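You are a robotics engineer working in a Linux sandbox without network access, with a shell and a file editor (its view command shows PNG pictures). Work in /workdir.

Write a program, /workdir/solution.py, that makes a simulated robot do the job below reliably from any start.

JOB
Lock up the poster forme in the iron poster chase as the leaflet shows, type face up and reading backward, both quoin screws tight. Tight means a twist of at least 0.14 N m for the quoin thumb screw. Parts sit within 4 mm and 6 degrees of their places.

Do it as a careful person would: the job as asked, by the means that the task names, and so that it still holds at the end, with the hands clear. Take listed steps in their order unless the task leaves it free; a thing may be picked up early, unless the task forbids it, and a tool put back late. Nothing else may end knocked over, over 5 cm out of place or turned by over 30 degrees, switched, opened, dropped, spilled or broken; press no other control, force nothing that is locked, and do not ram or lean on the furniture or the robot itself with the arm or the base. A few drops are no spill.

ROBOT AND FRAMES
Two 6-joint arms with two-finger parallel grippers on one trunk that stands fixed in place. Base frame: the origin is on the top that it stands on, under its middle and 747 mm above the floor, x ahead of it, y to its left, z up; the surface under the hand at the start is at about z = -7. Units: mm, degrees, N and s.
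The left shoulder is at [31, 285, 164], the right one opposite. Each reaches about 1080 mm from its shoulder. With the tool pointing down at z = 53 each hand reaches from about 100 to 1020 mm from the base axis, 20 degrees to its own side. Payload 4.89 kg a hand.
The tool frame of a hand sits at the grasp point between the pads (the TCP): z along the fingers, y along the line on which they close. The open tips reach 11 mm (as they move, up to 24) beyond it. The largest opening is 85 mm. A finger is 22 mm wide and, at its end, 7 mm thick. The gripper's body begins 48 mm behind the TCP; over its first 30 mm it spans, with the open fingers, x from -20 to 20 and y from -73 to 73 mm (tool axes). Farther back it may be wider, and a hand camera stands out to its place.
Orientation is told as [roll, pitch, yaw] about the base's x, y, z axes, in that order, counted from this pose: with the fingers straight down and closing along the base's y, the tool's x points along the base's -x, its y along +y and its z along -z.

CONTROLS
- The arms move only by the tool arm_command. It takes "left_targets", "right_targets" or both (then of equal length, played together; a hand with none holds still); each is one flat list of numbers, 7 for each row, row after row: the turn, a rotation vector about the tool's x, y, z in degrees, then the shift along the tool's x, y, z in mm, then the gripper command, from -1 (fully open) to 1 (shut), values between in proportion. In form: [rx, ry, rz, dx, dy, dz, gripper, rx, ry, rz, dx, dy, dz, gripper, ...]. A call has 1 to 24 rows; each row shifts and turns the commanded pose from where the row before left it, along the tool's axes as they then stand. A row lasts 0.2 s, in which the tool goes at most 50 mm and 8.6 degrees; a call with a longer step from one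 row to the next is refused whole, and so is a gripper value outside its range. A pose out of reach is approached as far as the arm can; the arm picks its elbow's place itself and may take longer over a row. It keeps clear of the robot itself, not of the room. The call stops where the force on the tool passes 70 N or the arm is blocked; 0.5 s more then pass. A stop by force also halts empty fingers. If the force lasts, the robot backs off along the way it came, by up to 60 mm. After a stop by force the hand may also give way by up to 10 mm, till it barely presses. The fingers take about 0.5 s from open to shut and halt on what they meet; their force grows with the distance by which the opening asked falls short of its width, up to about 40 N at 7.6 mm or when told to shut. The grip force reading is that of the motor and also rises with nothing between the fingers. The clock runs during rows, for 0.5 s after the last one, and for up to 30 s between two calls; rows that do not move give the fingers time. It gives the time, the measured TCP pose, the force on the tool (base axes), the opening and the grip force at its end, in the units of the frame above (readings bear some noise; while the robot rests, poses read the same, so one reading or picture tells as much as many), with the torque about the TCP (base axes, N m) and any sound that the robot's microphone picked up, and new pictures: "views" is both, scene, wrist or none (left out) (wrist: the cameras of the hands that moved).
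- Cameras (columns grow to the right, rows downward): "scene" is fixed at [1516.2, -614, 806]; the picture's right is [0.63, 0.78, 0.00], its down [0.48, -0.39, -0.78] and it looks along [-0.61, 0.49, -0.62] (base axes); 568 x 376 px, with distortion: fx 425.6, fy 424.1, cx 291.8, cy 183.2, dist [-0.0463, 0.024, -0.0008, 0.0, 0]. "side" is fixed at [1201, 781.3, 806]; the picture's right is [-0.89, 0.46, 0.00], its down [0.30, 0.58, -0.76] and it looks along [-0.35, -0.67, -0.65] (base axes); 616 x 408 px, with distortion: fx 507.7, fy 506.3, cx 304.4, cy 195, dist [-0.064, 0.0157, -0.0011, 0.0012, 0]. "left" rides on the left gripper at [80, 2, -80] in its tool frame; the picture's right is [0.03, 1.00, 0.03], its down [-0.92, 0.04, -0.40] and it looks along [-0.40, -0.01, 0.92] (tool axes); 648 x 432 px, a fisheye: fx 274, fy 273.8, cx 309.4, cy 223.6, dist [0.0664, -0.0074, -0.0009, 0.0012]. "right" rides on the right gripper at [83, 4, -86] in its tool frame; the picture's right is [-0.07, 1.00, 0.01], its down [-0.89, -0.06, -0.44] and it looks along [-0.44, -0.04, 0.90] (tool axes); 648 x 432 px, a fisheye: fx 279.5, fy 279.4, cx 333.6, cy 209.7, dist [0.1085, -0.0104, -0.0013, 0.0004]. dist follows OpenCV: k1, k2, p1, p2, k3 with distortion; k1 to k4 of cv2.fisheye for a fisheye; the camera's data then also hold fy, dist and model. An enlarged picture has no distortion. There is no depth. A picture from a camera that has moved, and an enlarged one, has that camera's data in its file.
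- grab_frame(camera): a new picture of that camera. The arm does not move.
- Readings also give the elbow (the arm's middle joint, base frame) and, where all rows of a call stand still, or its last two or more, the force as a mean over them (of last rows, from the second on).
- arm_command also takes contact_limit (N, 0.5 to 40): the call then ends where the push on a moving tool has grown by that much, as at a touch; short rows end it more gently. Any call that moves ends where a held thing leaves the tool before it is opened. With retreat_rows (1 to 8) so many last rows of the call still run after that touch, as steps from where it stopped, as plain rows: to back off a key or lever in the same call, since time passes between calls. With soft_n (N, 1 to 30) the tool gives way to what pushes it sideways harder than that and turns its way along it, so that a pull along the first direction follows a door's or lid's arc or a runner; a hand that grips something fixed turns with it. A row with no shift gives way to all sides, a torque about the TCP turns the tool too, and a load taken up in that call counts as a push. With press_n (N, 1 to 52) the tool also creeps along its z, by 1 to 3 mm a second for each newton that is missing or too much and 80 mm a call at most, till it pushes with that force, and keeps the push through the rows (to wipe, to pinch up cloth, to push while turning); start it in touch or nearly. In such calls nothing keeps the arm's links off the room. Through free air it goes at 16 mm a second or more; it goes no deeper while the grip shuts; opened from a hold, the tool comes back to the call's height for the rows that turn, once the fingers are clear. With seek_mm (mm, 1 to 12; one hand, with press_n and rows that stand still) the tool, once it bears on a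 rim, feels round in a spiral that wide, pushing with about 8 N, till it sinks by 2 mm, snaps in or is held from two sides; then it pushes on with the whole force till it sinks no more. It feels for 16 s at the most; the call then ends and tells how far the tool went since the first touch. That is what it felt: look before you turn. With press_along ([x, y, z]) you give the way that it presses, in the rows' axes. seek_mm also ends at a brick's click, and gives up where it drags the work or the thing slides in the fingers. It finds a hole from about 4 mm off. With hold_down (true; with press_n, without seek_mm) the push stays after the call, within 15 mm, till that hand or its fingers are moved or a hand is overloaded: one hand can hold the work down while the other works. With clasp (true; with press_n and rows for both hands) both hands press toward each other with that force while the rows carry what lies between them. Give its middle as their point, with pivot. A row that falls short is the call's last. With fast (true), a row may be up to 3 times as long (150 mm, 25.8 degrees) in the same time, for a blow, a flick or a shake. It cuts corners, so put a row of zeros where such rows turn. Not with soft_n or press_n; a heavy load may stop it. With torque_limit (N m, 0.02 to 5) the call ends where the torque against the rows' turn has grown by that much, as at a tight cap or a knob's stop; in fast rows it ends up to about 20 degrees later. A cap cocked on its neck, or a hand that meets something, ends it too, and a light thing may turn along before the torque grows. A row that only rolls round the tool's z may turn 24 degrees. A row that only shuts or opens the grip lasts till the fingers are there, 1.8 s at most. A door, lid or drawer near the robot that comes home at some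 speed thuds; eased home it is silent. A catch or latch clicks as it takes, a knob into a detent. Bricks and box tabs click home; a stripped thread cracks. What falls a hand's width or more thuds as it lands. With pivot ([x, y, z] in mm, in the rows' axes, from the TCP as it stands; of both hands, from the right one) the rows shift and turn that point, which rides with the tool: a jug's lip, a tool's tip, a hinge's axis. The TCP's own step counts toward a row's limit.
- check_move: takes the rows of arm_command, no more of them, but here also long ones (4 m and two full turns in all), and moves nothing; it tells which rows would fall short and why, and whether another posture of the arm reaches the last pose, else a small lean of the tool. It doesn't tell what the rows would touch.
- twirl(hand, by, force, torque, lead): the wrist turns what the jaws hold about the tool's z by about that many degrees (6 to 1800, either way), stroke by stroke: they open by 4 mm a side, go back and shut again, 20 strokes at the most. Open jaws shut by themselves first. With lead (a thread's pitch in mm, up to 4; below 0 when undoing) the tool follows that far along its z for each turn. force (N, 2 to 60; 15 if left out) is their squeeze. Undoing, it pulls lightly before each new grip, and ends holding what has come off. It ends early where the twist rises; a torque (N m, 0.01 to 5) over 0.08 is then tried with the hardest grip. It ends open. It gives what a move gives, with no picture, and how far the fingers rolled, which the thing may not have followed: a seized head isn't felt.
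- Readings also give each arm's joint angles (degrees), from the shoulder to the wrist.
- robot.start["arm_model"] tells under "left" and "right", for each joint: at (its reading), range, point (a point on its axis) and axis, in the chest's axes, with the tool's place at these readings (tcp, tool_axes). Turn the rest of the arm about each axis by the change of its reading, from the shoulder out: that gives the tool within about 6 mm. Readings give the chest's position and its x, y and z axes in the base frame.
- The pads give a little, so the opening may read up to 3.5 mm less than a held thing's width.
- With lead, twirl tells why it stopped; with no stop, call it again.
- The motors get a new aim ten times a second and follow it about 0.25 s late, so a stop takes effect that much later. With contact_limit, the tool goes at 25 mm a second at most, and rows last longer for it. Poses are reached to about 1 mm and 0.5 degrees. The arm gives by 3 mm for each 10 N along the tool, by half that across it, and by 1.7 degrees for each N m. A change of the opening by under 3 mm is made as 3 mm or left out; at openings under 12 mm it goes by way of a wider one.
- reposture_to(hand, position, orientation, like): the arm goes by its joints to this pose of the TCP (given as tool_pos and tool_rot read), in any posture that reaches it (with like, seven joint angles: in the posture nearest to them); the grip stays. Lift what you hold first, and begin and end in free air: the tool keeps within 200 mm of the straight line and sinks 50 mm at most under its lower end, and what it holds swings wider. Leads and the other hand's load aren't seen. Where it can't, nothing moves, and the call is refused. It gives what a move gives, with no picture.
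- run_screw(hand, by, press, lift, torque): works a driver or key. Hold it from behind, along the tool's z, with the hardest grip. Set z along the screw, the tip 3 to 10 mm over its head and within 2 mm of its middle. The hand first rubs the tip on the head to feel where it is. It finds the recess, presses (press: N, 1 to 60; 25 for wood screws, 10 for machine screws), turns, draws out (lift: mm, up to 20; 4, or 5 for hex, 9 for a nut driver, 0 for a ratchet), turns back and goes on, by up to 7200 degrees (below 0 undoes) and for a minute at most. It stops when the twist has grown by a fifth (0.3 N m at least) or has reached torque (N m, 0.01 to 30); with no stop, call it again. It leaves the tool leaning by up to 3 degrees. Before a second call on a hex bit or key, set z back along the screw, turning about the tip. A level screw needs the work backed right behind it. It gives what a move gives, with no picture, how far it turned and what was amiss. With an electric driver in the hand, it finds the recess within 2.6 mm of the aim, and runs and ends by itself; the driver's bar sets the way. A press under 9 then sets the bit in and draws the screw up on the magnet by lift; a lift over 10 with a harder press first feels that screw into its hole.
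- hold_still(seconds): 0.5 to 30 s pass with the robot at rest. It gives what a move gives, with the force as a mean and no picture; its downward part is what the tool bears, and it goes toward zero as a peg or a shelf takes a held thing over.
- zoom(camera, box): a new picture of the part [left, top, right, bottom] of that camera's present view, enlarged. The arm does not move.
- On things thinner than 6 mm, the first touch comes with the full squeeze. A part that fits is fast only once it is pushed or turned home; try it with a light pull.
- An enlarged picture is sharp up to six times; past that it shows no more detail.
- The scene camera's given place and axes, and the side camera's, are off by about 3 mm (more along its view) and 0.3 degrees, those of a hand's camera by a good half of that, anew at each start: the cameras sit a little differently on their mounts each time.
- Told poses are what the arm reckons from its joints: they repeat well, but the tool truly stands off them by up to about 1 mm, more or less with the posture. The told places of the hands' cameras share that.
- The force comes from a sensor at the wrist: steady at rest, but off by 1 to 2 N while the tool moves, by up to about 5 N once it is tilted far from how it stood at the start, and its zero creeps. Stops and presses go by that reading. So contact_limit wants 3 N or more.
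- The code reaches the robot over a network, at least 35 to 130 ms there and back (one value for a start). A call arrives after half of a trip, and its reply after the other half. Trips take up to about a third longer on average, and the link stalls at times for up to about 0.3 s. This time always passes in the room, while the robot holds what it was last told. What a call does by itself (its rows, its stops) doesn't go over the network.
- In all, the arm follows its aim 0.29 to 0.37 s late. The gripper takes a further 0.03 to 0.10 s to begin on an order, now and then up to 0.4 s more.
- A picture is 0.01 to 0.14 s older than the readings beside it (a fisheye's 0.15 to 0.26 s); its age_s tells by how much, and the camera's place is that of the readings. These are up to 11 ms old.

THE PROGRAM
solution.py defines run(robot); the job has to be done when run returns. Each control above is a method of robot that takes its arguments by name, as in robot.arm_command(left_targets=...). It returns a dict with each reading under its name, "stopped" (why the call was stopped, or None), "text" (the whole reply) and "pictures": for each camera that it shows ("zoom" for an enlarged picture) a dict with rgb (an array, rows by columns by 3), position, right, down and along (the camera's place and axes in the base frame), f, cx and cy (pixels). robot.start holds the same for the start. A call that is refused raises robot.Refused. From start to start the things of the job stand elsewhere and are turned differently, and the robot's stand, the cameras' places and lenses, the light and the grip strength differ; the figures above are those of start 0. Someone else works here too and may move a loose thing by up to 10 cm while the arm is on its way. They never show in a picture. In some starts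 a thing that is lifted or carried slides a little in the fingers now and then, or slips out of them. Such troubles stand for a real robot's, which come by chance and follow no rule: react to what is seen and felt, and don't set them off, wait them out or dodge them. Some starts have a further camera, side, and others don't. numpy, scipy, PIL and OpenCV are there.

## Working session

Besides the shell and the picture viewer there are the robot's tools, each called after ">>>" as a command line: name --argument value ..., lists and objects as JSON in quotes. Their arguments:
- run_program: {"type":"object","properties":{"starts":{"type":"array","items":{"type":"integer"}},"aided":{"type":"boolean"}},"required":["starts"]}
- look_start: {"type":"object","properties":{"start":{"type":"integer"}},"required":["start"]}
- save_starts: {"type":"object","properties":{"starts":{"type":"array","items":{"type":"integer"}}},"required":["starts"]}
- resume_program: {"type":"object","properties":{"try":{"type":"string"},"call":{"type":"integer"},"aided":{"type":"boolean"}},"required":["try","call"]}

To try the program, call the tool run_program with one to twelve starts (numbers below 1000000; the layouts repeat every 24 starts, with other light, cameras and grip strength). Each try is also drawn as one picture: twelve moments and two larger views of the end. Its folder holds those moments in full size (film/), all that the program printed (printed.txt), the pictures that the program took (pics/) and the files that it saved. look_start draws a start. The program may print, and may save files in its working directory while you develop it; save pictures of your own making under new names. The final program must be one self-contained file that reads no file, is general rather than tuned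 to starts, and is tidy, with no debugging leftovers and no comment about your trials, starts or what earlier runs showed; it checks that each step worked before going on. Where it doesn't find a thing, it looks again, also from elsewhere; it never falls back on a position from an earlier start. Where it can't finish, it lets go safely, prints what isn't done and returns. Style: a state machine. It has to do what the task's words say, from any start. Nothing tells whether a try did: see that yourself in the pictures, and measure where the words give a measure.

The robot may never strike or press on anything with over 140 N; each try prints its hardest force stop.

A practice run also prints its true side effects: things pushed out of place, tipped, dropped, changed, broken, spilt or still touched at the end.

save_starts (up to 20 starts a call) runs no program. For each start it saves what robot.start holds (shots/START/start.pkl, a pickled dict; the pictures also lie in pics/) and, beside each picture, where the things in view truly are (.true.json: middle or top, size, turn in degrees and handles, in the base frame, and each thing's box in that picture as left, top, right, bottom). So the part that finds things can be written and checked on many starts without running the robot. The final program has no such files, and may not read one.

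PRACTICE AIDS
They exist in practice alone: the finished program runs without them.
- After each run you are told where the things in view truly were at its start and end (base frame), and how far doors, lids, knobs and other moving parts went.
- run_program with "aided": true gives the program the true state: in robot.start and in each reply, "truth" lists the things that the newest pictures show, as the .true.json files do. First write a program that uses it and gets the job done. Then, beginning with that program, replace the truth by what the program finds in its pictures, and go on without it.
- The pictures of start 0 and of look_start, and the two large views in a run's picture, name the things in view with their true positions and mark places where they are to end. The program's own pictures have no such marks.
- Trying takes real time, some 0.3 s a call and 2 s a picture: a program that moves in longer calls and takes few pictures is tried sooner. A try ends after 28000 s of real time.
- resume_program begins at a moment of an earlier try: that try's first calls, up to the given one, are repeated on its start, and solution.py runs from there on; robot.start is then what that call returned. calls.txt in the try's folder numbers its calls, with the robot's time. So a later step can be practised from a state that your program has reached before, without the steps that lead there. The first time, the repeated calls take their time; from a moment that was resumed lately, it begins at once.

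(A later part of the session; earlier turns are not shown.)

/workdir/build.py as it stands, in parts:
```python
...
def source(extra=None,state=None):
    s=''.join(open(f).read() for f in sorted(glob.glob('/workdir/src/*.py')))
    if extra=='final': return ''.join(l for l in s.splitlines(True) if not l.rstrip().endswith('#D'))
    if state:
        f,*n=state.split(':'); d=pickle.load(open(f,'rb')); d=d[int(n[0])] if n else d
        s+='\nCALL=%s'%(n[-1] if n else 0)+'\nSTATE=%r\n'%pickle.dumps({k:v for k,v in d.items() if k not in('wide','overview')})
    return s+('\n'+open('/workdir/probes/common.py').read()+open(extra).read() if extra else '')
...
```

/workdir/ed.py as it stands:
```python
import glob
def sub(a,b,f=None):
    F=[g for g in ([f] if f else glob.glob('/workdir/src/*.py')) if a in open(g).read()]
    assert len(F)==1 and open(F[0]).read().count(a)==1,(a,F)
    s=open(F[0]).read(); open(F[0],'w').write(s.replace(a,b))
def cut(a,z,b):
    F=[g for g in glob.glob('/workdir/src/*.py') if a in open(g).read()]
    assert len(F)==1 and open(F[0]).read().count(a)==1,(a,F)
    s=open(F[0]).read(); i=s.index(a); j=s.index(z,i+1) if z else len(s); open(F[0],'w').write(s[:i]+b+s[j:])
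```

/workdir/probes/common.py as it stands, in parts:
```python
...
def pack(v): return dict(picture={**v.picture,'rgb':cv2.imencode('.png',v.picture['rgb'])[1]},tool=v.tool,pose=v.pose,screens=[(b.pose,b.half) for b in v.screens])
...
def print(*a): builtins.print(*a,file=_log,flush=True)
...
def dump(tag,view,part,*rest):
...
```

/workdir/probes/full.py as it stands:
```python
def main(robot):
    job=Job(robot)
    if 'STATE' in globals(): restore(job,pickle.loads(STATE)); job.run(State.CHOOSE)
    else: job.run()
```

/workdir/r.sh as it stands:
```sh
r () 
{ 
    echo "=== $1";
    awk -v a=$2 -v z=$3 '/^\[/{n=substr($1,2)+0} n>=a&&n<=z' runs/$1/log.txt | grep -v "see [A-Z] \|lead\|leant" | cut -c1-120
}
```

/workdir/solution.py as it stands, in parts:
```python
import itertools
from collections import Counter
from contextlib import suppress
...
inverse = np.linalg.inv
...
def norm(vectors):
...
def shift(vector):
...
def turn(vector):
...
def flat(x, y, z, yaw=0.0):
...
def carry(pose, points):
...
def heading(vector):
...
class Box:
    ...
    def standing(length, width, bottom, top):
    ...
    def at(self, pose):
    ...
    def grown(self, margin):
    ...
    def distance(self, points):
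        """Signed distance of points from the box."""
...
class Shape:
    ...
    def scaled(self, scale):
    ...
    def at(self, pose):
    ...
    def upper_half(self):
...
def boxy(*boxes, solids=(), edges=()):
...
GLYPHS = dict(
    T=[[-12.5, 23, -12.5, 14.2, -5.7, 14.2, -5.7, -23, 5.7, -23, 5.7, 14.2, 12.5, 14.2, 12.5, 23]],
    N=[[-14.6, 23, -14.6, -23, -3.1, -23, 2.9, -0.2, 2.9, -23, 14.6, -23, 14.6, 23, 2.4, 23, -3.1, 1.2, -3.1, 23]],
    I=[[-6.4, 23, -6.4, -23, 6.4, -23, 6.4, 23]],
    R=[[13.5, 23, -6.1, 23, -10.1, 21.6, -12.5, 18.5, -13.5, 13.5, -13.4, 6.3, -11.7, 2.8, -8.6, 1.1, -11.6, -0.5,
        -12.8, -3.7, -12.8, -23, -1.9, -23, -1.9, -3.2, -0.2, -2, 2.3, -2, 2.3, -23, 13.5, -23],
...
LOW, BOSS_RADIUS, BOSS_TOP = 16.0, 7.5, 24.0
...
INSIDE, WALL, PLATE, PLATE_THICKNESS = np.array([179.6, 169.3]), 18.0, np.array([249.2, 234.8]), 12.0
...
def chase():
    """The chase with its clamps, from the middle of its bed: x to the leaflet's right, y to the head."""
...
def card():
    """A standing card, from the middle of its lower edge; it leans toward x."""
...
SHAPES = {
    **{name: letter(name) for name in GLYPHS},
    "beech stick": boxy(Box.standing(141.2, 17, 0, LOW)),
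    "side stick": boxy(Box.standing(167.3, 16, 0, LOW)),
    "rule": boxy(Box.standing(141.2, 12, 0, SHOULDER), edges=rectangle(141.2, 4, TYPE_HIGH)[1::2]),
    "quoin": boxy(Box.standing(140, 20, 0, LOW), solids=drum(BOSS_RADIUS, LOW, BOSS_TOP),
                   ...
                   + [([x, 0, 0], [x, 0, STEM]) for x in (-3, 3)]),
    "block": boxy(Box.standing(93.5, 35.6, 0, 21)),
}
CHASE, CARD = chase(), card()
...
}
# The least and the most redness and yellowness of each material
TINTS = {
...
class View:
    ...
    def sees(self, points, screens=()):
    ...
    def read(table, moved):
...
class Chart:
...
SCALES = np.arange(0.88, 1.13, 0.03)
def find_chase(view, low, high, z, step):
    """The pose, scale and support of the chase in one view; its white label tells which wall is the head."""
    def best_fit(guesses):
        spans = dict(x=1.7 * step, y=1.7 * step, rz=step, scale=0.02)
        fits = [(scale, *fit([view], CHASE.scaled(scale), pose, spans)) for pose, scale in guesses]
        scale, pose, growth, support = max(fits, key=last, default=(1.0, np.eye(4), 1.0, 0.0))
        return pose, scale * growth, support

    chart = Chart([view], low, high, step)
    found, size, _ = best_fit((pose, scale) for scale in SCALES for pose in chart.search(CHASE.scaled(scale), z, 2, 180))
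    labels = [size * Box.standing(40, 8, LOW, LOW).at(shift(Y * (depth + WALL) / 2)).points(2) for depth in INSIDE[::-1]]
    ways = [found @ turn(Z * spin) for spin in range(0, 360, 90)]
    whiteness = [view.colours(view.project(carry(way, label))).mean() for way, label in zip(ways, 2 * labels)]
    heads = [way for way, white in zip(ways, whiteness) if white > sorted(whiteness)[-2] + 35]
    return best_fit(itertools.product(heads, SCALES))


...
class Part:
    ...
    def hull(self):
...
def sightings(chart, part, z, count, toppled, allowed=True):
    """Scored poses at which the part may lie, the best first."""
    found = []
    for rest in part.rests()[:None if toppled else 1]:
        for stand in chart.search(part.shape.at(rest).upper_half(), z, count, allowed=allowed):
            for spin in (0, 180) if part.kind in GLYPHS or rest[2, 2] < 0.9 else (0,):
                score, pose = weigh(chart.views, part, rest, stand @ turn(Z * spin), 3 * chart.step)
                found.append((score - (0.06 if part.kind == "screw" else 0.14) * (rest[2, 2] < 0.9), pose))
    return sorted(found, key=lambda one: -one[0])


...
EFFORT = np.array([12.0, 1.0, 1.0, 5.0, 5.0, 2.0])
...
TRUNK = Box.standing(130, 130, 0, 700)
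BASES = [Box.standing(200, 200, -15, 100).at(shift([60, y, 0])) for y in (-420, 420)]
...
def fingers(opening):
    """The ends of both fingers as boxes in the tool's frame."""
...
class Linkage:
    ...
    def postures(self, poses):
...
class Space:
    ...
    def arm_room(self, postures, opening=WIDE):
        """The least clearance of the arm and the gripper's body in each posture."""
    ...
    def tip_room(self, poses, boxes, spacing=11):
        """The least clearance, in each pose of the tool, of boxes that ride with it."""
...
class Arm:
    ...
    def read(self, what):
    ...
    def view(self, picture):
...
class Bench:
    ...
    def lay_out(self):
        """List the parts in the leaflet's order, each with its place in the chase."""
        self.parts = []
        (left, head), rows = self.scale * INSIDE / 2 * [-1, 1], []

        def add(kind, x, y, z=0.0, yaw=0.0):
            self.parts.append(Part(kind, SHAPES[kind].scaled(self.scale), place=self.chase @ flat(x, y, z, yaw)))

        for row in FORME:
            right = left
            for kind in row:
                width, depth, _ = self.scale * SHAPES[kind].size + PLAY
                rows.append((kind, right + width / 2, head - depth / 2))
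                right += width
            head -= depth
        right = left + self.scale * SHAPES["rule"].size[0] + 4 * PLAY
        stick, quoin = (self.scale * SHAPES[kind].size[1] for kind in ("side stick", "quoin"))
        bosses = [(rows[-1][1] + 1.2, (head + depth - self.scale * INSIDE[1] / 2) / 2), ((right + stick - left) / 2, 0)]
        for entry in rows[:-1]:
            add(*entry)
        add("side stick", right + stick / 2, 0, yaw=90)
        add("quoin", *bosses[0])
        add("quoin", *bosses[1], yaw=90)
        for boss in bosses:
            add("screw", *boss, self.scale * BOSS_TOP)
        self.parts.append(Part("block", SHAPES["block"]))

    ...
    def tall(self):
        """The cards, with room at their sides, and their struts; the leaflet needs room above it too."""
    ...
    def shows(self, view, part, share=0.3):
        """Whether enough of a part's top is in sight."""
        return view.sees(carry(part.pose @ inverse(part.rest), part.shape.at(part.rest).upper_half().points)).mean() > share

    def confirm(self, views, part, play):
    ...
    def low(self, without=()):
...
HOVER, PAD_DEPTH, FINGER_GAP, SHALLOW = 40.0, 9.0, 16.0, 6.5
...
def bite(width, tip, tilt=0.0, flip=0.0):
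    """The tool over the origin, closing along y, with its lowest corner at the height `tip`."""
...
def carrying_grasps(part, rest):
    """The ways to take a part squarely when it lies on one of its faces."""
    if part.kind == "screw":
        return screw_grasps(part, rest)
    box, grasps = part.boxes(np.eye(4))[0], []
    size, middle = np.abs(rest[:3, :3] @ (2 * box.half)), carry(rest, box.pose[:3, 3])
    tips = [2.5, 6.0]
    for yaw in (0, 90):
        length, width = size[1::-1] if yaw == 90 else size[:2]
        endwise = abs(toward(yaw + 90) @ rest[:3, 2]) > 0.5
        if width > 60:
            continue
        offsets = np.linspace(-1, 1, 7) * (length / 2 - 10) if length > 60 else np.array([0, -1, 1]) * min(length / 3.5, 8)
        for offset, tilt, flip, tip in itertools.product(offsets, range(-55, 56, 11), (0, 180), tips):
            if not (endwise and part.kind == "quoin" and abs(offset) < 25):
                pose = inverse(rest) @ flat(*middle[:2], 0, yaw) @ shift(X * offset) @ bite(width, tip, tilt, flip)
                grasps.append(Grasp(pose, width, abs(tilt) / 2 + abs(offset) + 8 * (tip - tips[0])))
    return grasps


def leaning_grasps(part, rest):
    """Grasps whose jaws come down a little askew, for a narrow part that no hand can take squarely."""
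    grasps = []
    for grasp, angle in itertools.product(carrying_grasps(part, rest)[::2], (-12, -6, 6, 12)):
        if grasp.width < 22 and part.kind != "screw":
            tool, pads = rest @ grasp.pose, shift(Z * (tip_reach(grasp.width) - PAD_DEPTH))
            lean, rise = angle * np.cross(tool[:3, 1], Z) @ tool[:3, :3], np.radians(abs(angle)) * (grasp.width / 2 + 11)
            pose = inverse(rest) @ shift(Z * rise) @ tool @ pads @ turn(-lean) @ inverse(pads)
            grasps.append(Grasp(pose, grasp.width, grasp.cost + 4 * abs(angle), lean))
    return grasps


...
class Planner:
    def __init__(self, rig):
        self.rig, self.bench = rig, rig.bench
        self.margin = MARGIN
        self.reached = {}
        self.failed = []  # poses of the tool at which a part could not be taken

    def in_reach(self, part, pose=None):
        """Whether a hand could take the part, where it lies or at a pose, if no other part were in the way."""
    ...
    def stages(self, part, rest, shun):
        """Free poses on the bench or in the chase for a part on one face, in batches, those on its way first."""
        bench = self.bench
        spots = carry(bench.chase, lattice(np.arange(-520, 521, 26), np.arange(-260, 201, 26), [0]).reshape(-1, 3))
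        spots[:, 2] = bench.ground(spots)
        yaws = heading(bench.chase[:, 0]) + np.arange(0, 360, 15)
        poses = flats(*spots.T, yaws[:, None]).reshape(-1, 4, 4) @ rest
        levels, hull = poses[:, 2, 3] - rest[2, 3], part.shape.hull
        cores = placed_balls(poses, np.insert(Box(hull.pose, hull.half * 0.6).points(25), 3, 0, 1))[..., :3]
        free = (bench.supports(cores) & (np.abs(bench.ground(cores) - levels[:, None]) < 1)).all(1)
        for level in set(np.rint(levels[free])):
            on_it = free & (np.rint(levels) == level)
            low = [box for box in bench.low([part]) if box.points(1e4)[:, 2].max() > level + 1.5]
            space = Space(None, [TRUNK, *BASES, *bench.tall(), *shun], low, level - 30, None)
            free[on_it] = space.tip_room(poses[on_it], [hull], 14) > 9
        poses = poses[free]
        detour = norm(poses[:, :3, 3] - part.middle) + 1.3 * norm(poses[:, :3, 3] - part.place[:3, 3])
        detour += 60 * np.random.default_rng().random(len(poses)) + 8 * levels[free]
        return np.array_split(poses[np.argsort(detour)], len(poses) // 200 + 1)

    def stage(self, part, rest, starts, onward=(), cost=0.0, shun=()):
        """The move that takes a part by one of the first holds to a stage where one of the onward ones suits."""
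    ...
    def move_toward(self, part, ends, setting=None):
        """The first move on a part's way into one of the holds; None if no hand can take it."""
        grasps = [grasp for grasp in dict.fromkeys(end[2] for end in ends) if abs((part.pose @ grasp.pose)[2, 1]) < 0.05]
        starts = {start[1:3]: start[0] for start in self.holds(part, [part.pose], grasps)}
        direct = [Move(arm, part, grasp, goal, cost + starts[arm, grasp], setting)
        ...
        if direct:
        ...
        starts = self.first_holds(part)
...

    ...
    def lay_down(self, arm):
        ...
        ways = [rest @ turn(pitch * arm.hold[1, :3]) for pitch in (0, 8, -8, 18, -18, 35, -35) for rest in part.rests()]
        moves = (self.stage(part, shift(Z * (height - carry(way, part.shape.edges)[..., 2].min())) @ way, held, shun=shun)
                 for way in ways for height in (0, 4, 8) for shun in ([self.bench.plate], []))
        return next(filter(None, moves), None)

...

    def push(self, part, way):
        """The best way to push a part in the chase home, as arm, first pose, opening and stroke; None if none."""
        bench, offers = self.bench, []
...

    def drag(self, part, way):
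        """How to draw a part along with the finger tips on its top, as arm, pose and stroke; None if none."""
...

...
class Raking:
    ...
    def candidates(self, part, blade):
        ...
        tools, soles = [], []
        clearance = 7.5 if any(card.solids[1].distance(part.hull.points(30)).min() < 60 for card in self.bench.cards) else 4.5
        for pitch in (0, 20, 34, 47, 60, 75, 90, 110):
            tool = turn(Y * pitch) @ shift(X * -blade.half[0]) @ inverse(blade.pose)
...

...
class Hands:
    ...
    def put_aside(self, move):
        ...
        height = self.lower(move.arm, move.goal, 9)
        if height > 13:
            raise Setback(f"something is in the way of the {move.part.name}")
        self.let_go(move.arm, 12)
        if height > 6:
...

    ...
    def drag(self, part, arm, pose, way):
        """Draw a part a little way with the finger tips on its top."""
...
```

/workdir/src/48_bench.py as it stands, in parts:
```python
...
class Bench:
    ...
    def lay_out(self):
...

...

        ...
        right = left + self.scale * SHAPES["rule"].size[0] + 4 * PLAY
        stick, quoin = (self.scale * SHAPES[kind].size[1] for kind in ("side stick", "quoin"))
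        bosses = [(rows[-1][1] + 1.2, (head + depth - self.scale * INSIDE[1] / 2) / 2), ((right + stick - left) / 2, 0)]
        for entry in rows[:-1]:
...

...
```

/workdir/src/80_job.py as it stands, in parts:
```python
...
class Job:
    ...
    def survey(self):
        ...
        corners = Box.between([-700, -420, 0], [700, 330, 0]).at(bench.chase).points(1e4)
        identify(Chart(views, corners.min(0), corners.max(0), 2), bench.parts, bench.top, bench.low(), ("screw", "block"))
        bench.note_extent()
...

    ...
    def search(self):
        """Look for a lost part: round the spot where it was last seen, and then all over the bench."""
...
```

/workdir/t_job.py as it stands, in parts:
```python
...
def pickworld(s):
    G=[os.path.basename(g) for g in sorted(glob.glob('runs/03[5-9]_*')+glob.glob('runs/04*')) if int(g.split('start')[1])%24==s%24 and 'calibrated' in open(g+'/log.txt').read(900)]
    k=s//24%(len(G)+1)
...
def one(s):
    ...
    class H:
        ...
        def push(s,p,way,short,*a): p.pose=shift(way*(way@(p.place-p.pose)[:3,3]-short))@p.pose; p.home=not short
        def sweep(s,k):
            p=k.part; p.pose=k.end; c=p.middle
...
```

```bash
cd /workdir && cat > e.py <<'EOF'
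from ed import *
sub('''boxy(Box.standing(93.5, 35.6, 0, 21))''','''boxy(Box.standing(91.5, 35.2, 0, 19.5))''')
sub('''Part("block", SHAPES["block"]))''','''Part("block", SHAPES["block"].scaled(self.scale)))''')
sub('''# The least and the most redness''','''ANY_WAY_UP = ("screw", "block")  # the others lie upright unless they have fallen
# The least and the most redness''')
sub('''(0.06 if part.kind == "screw" else 0.14)''','''(0.06 if part.kind in ANY_WAY_UP else 0.14)''')
sub('''bench.parts, bench.top, bench.low(), ("screw", "block"))''','''bench.parts, bench.top, bench.low(), ANY_WAY_UP)
        pickle.dump([pack(v) for v in views],open('survey.pkl','wb')); print('missing',[p.kind for p in bench.parts if p.pose is None])#D''')
sub('''        self.failed = []  # poses of the tool at which a part could not be taken
''','''        self.failed = []  # poses of the tool at which a part could not be taken
        self.blocked = []  # boxes where a part could not be put down
''')
sub('''[TRUNK, *BASES, *bench.tall(), *shun]''','''[TRUNK, *BASES, *bench.tall(), *shun, *self.blocked[-3:]]''')
sub('''        if height > 13:
''','''        if height > 13:
            self.planner.blocked.append(move.part.shape.hull.grown(15).at(move.goal))
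''')
sub('''    found, size, _ = best_fit((pose, scale) for scale in SCALES for pose in chart.search(CHASE.scaled(scale), z, 2, 180))
    labels = [size * Box.standing(40, 8, LOW, LOW).at(shift(Y * (depth + WALL) / 2)).points(2) for depth in INSIDE[::-1]]
''','''    guesses = [(pose, scale) for scale in SCALES for pose in chart.search(CHASE.scaled(scale), z, 2, 180)]
    found, size, _ = best_fit(guesses)
    labels = [size * (Box.standing(40, 8, LOW, LOW).points(2) + Y * (depth + WALL) / 2) for depth in INSIDE[::-1]]
''')
sub('''        return view.sees(carry(part.pose @ inverse(part.rest), part.shape.at(part.rest).upper_half().points)).mean() > share
''','''        top = part.shape.at(part.rest).upper_half().points
        return view.sees(carry(part.pose @ inverse(part.rest), top)).mean() > share
''')
sub('''        offsets = np.linspace(-1, 1, 7) * (length / 2 - 10) if length > 60 else np.array([0, -1, 1]) * min(length / 3.5, 8)
''','''        offsets = np.array([0, -1, 1]) * min(length / 3.5, 8)
        if length > 60:
            offsets = np.linspace(-1, 1, 7) * (length / 2 - 10)
''')
sub('''            lean, rise = angle * np.cross(tool[:3, 1], Z) @ tool[:3, :3], np.radians(abs(angle)) * (grasp.width / 2 + 11)
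''','''            lean = angle * np.cross(tool[:3, 1], Z) @ tool[:3, :3]
            rise = np.radians(abs(angle)) * (grasp.width / 2 + 11)
''')
sub('''        grasps = [grasp for grasp in dict.fromkeys(end[2] for end in ends) if abs((part.pose @ grasp.pose)[2, 1]) < 0.05]
''','''        grasps = list(dict.fromkeys(end[2] for end in ends if abs((part.pose @ end[2].pose)[2, 1]) < 0.05))
''')
sub('''        moves = (self.stage(part, shift(Z * (height - carry(way, part.shape.edges)[..., 2].min())) @ way, held, shun=shun)
''','''        ways = [shift(Z * -carry(way, part.shape.edges)[..., 2].min()) @ way for way in ways]
        moves = (self.stage(part, shift(Z * height) @ way, held, shun=shun)
''')
cut('''    def push(self, part, way):
        """The best way to push''','''    def drag(self, part, way):''','''    def push_styles(self, part):
        """The ways to hold the fingers against a part, as the tool's pose, the opening and a cost."""
        wall, height = self.bench.scale * LOW, 2 * part.shape.solids[0].half[2]
        styles = [(90, opening, tip, cost) for opening in (0, 32)
                  for tip, cost in ((2.5, 10), (wall - 3.2, 20), (wall + 1.2, 25)) if tip < height - 2]
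        if part.kind not in GLYPHS:  # the fingers' flat sides push low down, so that a narrow part doesn't tip
            styles += [(0, 50, 2, -20), (0, 16, 2, -12), (25, 0, 2, -8), (-25, 0, 2, -8), (0, 50, wall - 3.2, 20)]
        return [(turn(Z * yaw) @ bite(opening, tip, tilt, flip), opening, cost + opening / 20 + abs(tilt))
                for (yaw, opening, tip, cost), tilt, flip in itertools.product(styles, range(-24, 25, 8), (0, 180))]

    def push(self, part, way):
        """The best way to push a part in the chase home, as arm, first pose, opening and stroke; None if none."""
        body, offers = part.shape.solids[0].at(part.pose), []
        frame = flat(*body.pose[:2, 3], self.bench.chase[2, 3], heading(way))
        outline, heights = carry(inverse(frame), body.points(5)), (part.shape.size[2], 2 * body.half[2])
        depth, breadth, _ = np.abs(frame.T @ part.place)[:3, :3] @ body.half
        home = carry(inverse(frame), part.place[:3, 3])[0] - depth
        for aside in breadth * np.array([0, -0.3, 0.3, -0.65, 0.65]):
            for style, opening, cost in self.push_styles(part):
                pose = shift(Y * aside) @ style
                points = carry(pose, np.vstack([box.points(2) for box in fingers(opening)]))
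                front, low_front = (points[points[:, 2] < height, 0].max() for height in heights)
                back = outline[np.abs(outline[:, 1] - aside) < np.ptp(points[:, 1]) / 2 + 3, 0].min()
                poses = np.array([frame @ shift(X * (x - front - 2)) @ pose for x in np.linspace(back, home, 3)])
                for arm in self.rig.arms:
                    space = self.rig.space(arm, [part])
                    room = space.arm_room(arm.linkage.postures([*poses, shift(Z * HOVER) @ poses[0]]), 60).min()
                    if room > 5 and space.tip_room(poses, fingers(opening)).min() > 0.8:
                        strain = cost + 2 * max(15 - room, 0) + 2 * (front - low_front)
                        strain += norm((arm.linkage.postures(poses)[0] - arm.posture) * EFFORT) / 50
                        offers.append((strain, arm, poses[0], opening, home - back + 2 + front - low_front))
            if offers:
                return min(offers, key=first)[1:]
        return None

''')
sub('''        clearance = 7.5 if any(card.solids[1].distance(part.hull.points(30)).min() < 60 for card in self.bench.cards) else 4.5
''','''        by_a_card = any(one.solids[1].distance(part.hull.points(30)).min() < 60 for one in self.bench.cards)
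        clearance = 7.5 if by_a_card else 4.5
''')
sub('''import itertools
from collections''','''"""Lock up the poster forme in the iron chase.

The chase, the standing cards and the loose parts are found by fitting their edges to the cameras' pictures.
The parts then go in as the leaflet lists them: a beech stick, PRINT, the rule, SALE, a beech stick, the side
stick, both quoins and both thumb screws, which are run down and tried by the wrist's torque. Each step is
checked by sight or touch. A part out of reach is raked in, and one that has been moved or has slipped is
looked for again. The state machine is the class Job at the end of the file.
"""
import itertools
from collections''')
import glob
for g in sorted(glob.glob('src/*.py')):
    s=open(g).read().strip('\n'); open(g,'w').write(s+('\n' if g.endswith('80_job.py') else '\n\n\n'))
EOF
python e.py && python build.py final && awk 'length>120' solution.py; python -m pyflakes solution.py 2>&1 | head; python -m pycodestyle --max-line-length=120 solution.py 2>&1 | head; python - <<'EOF'
import ast,re,collections
s=open('/workdir/solution.py').read(); t=ast.parse(s)
names=collections.Counter(re.findall(r'[A-Za-z_]\w*',s))
for n in ast.walk(t):
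    if isinstance(n,(ast.FunctionDef,ast.ClassDef)) and names[n.name]<2: print('unused def',n.name)
    if isinstance(n,ast.Name) and isinstance(n.ctx,ast.Store) and names[n.id]<2: print('unused',n.id)
    if isinstance(n,ast.Attribute) and isinstance(n.ctx,ast.Store) and len(re.findall(r'\.'+n.attr+r'\b',s))<2: print('unused attr',n.attr)
    if isinstance(n,ast.FunctionDef):
        st={x.id for x in ast.walk(n) if isinstance(x,ast.Name) and isinstance(x.ctx,ast.Store)}|{a.arg for a in n.args.args}; ld={x.id for x in ast.walk(n) if isinstance(x,ast.Name) and isinstance(x.ctx,ast.Load)}
        if st-ld-{'_','self'}: print(n.name,st-ld-{'_','self'})
EOF
wc solution.py
```

```text
python3.13: No module named pyflakes
python3.13: No module named pycodestyle
lay_out {'quoin'}
unused def __getitem__
unused def get_bearings
unused def measure_chase
unused def survey
unused def choose
unused def plan
unused def fetch
unused def deliver
unused def loosen
unused def inspect
unused def recover
  2688  16869 137857 solution.py
```

```bash
cd /workdir && cat > e.py <<'EOF'
from ed import *
sub('''        stick, quoin = (self.scale * SHAPES[kind].size[1] for kind in ("side stick", "quoin"))
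''','''        stick = self.scale * SHAPES["side stick"].size[1]
''')
EOF
python e.py; source r.sh; r 036_start200 860 900 | head -50; sed -i 's/        def sweep(s,k):/        def look_at(s,*a): pass\n        def drag(s,p,arm,pose,way): p.pose=shift(way)@p.pose; out.append("drag")\n        def sweep(s,k):/' t_job.py; sed -i "s#glob.glob('runs/03\[5-9\]_\*')#glob.glob('runs/03[56]_*')#" t_job.py; export OMP_NUM_THREADS=1 OPENBLAS_NUM_THREADS=1; timeout 500 python t_job.py 0 1 2 3 4 5 13 21 | cut -c1-200
```

```text
=== 036_start200
[864] PUSH beech stick t 1440.5
  pushed False open 0 2.1 3.2 F 5.1 -0.9 0.9
  see beech stick 0.70 moved -0.5 0.9 -0.1 at 0.7 0.5
[875] PLAN quoin t 1463.8
  quoin left 372 0 stage
  see quoin 0.83 moved 0.7 -1.3 0.1 at 304.1 -37.8
Setback: there is no room round the quoin.
[879] RECOVER quoin t 1476.0
[880] INSPECT quoin t 1477.7
  see beech stick 0.78 moved -0.2 0.1 -0.0 at 0.1 0.6
  rides? T 0.68 0.80 3.7 121
  see rule 0.83 moved -0.1 0.2 -0.0 at -0.0 0.2
  see beech stick 0.68 moved 0.5 -0.6 0.1 at 0.1 0.0
  see side stick 0.70 moved -0.1 0.0 0.0 at -0.0 -1.1
  rides? side stick 0.69 0.80 5.7 121
[886] PLAN side stick t 1484.5
Setback: no hand can take the side stick.
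[886] RECOVER side stick t 1484.5
[886] RAKE side stick t 1484.5
Setback: the side stick is out of reach.
[886] RECOVER side stick t 1484.5
[886] RAKE side stick t 1484.5
Setback: the side stick is out of reach.
[886] RECOVER side stick t 1484.5
[886] RAKE side stick t 1484.5
Setback: the side stick is out of reach.
[886] LEAVE side stick t 1484.5
Not done: the side stick is not in its place; the quoin is not in its place; the quoin is not in its place; the screw is
1 ok 34 si:l (qu78)_ A:r_ si:l_ qu:l_ qu:r~_
2 ok 51 ru:l_ si:l_ si:l (qu124)_ S:r_ be:r_ si:l_ qu:r_ sc:l_
3 ok 36 be:lb ru:rb si:r (qu16) (qu89) (qu12)_ A:r_ be:l_ si:r_ qu:l_ sc:l_
0 ok 159 be:lb si:lb si:r_ si:r (I46) (R35) (R45) (R11) (R59) (P93) (P20) (P13)_ ru:l_ si:r (P42)_ P:lb E:r_ be:l~_ si:r_ qu:l_ sc:l_
4 ok 58 be:r_ N:rb I:r~_ ru:rb (qu16) be:lb be:r (L56)_ si:l~_ qu:l_ sc:l_
5 ok 56 be:lb ru:l~_ (si104) si:l (E87)_ si:lb si:r (A28) (A95)_ E:r_ S:r_ qu:l_
13 ok 75 be:lb ru:lb be:l~_ be:l (E40) (si27) (si49)_ E:r_ A:r_ be:lb si:l_ sc:lb
21 ok 270 be:l_ be:l_ be:lb qu:lb si:l HAND si:r (I60) (I67) (P7)_ si:r_ si:l_ si:l (P61) (P43)_ qu:r_ si:lb si:r (P35)_ ru:l_ si:rb si:r (S24) (be11)_ si:rb si:l (be33)_ L:r_ si:l (S62) (be68) (be8)_
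```

```bash
cd /workdir && python build.py probes/full.py runs/036_start200/S.pkl:886
```

```text
(no output)
```

>>> resume_program --try "036_start200" --call 886

```text
start 200: the program ran to its end; ended at 2142 s after 246 calls; force stops 0; side effects: none; picture: runs/040_start200/film.png
truly, at the start (base frame, mm): poster letter p middle [949.0, -258.0, 5.0], turned 172.0 degrees; poster letter r middle [715.0, -261.0, 5.0], turned 31.0 degrees; poster letter i middle [813.0, -298.0, 5.0], turned -108.0 degrees; poster letter n middle [952.0, 9.0, 5.0], turned 62.0 degrees; poster letter t middle [1020.0, -399.0, 5.0], turned 84.0 degrees; poster letter s middle [1009.0, -181.0, 5.0], turned 135.0 degrees; poster letter a middle [790.0, -235.0, 5.0], turned 157.0 degrees; poster letter l middle [875.0, -359.0, 5.0], turned 96.0 degrees; poster letter e middle [713.0, -396.0, 5.0], turned -179.0 degrees; beech furniture stick middle [757.0, 209.0, 1.0], turned -99.0 degrees; beech furniture stick middle [803.0, 231.0, 1.0], turned 93.0 degrees; brass rule middle [874.0, -509.0, 5.0], turned 169.0 degrees; red side stick middle [686.0, 190.0, 1.0], turned 101.0 degrees; steel quoin middle [986.0, 186.0, 5.0], turned 151.0 degrees; steel quoin middle [967.0, 321.0, 5.0], turned 32.0 degrees; quoin thumb screw middle [765.0, 482.0, 7.0], turned -37.0 degrees
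truly, at the end (base frame, mm): poster letter p middle [736.0, 11.0, 16.0], turned 92.0 degrees; poster letter r middle [737.0, -20.0, 16.0], turned 92.0 degrees; poster letter i middle [737.0, -43.0, 16.0], turned -88.0 degrees; poster letter n middle [738.0, -66.0, 16.0], turned 92.0 degrees; poster letter t middle [739.0, -96.0, 16.0], turned 92.0 degrees; poster letter s middle [795.0, 10.0, 16.0], turned 92.0 degrees; poster letter a middle [796.0, -26.0, 16.0], turned 92.0 degrees; poster letter l middle [798.0, -60.0, 16.0], turned 92.0 degrees; poster letter e middle [799.0, -92.0, 16.0], turned 92.0 degrees; beech furniture stick middle [829.0, -39.0, 13.0], turned 92.0 degrees; beech furniture stick middle [705.0, -44.0, 13.0], turned 92.0 degrees; brass rule middle [767.0, -42.0, 16.0], turned -88.0 degrees; red side stick middle [775.0, 34.0, 13.0], turned -178.0 degrees; steel quoin middle [772.0, 53.0, 17.0], turned -179.0 degrees; steel quoin middle [848.0, -39.0, 17.0], turned 91.0 degrees; quoin thumb screw middle [848.0, -39.0, 28.0], turned 94.0 degrees
locked {}
```

```bash
cd /workdir && python build.py probes/full.py && cat sb.sh
```

```text
for d in runs/$1*; do echo "== $d"; awk '/^\[/{n=$1} /Setback|!!/{ if ($0 !~ /fingers rolled|first touch/) {s=$0; sub(/^ +/,"",s); sub(/Setback: the /,"",s); sub(/; the commanded.*/,"",s); if (s==p) c++; else {if (c) printf " x%d", c+1; printf "%s%s %s", (p?"\n":""), n, substr(s,1,150); c=0}; p=s}} END{if (c) printf " x%d", c+1; print ""}' $d/log.txt; done
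```

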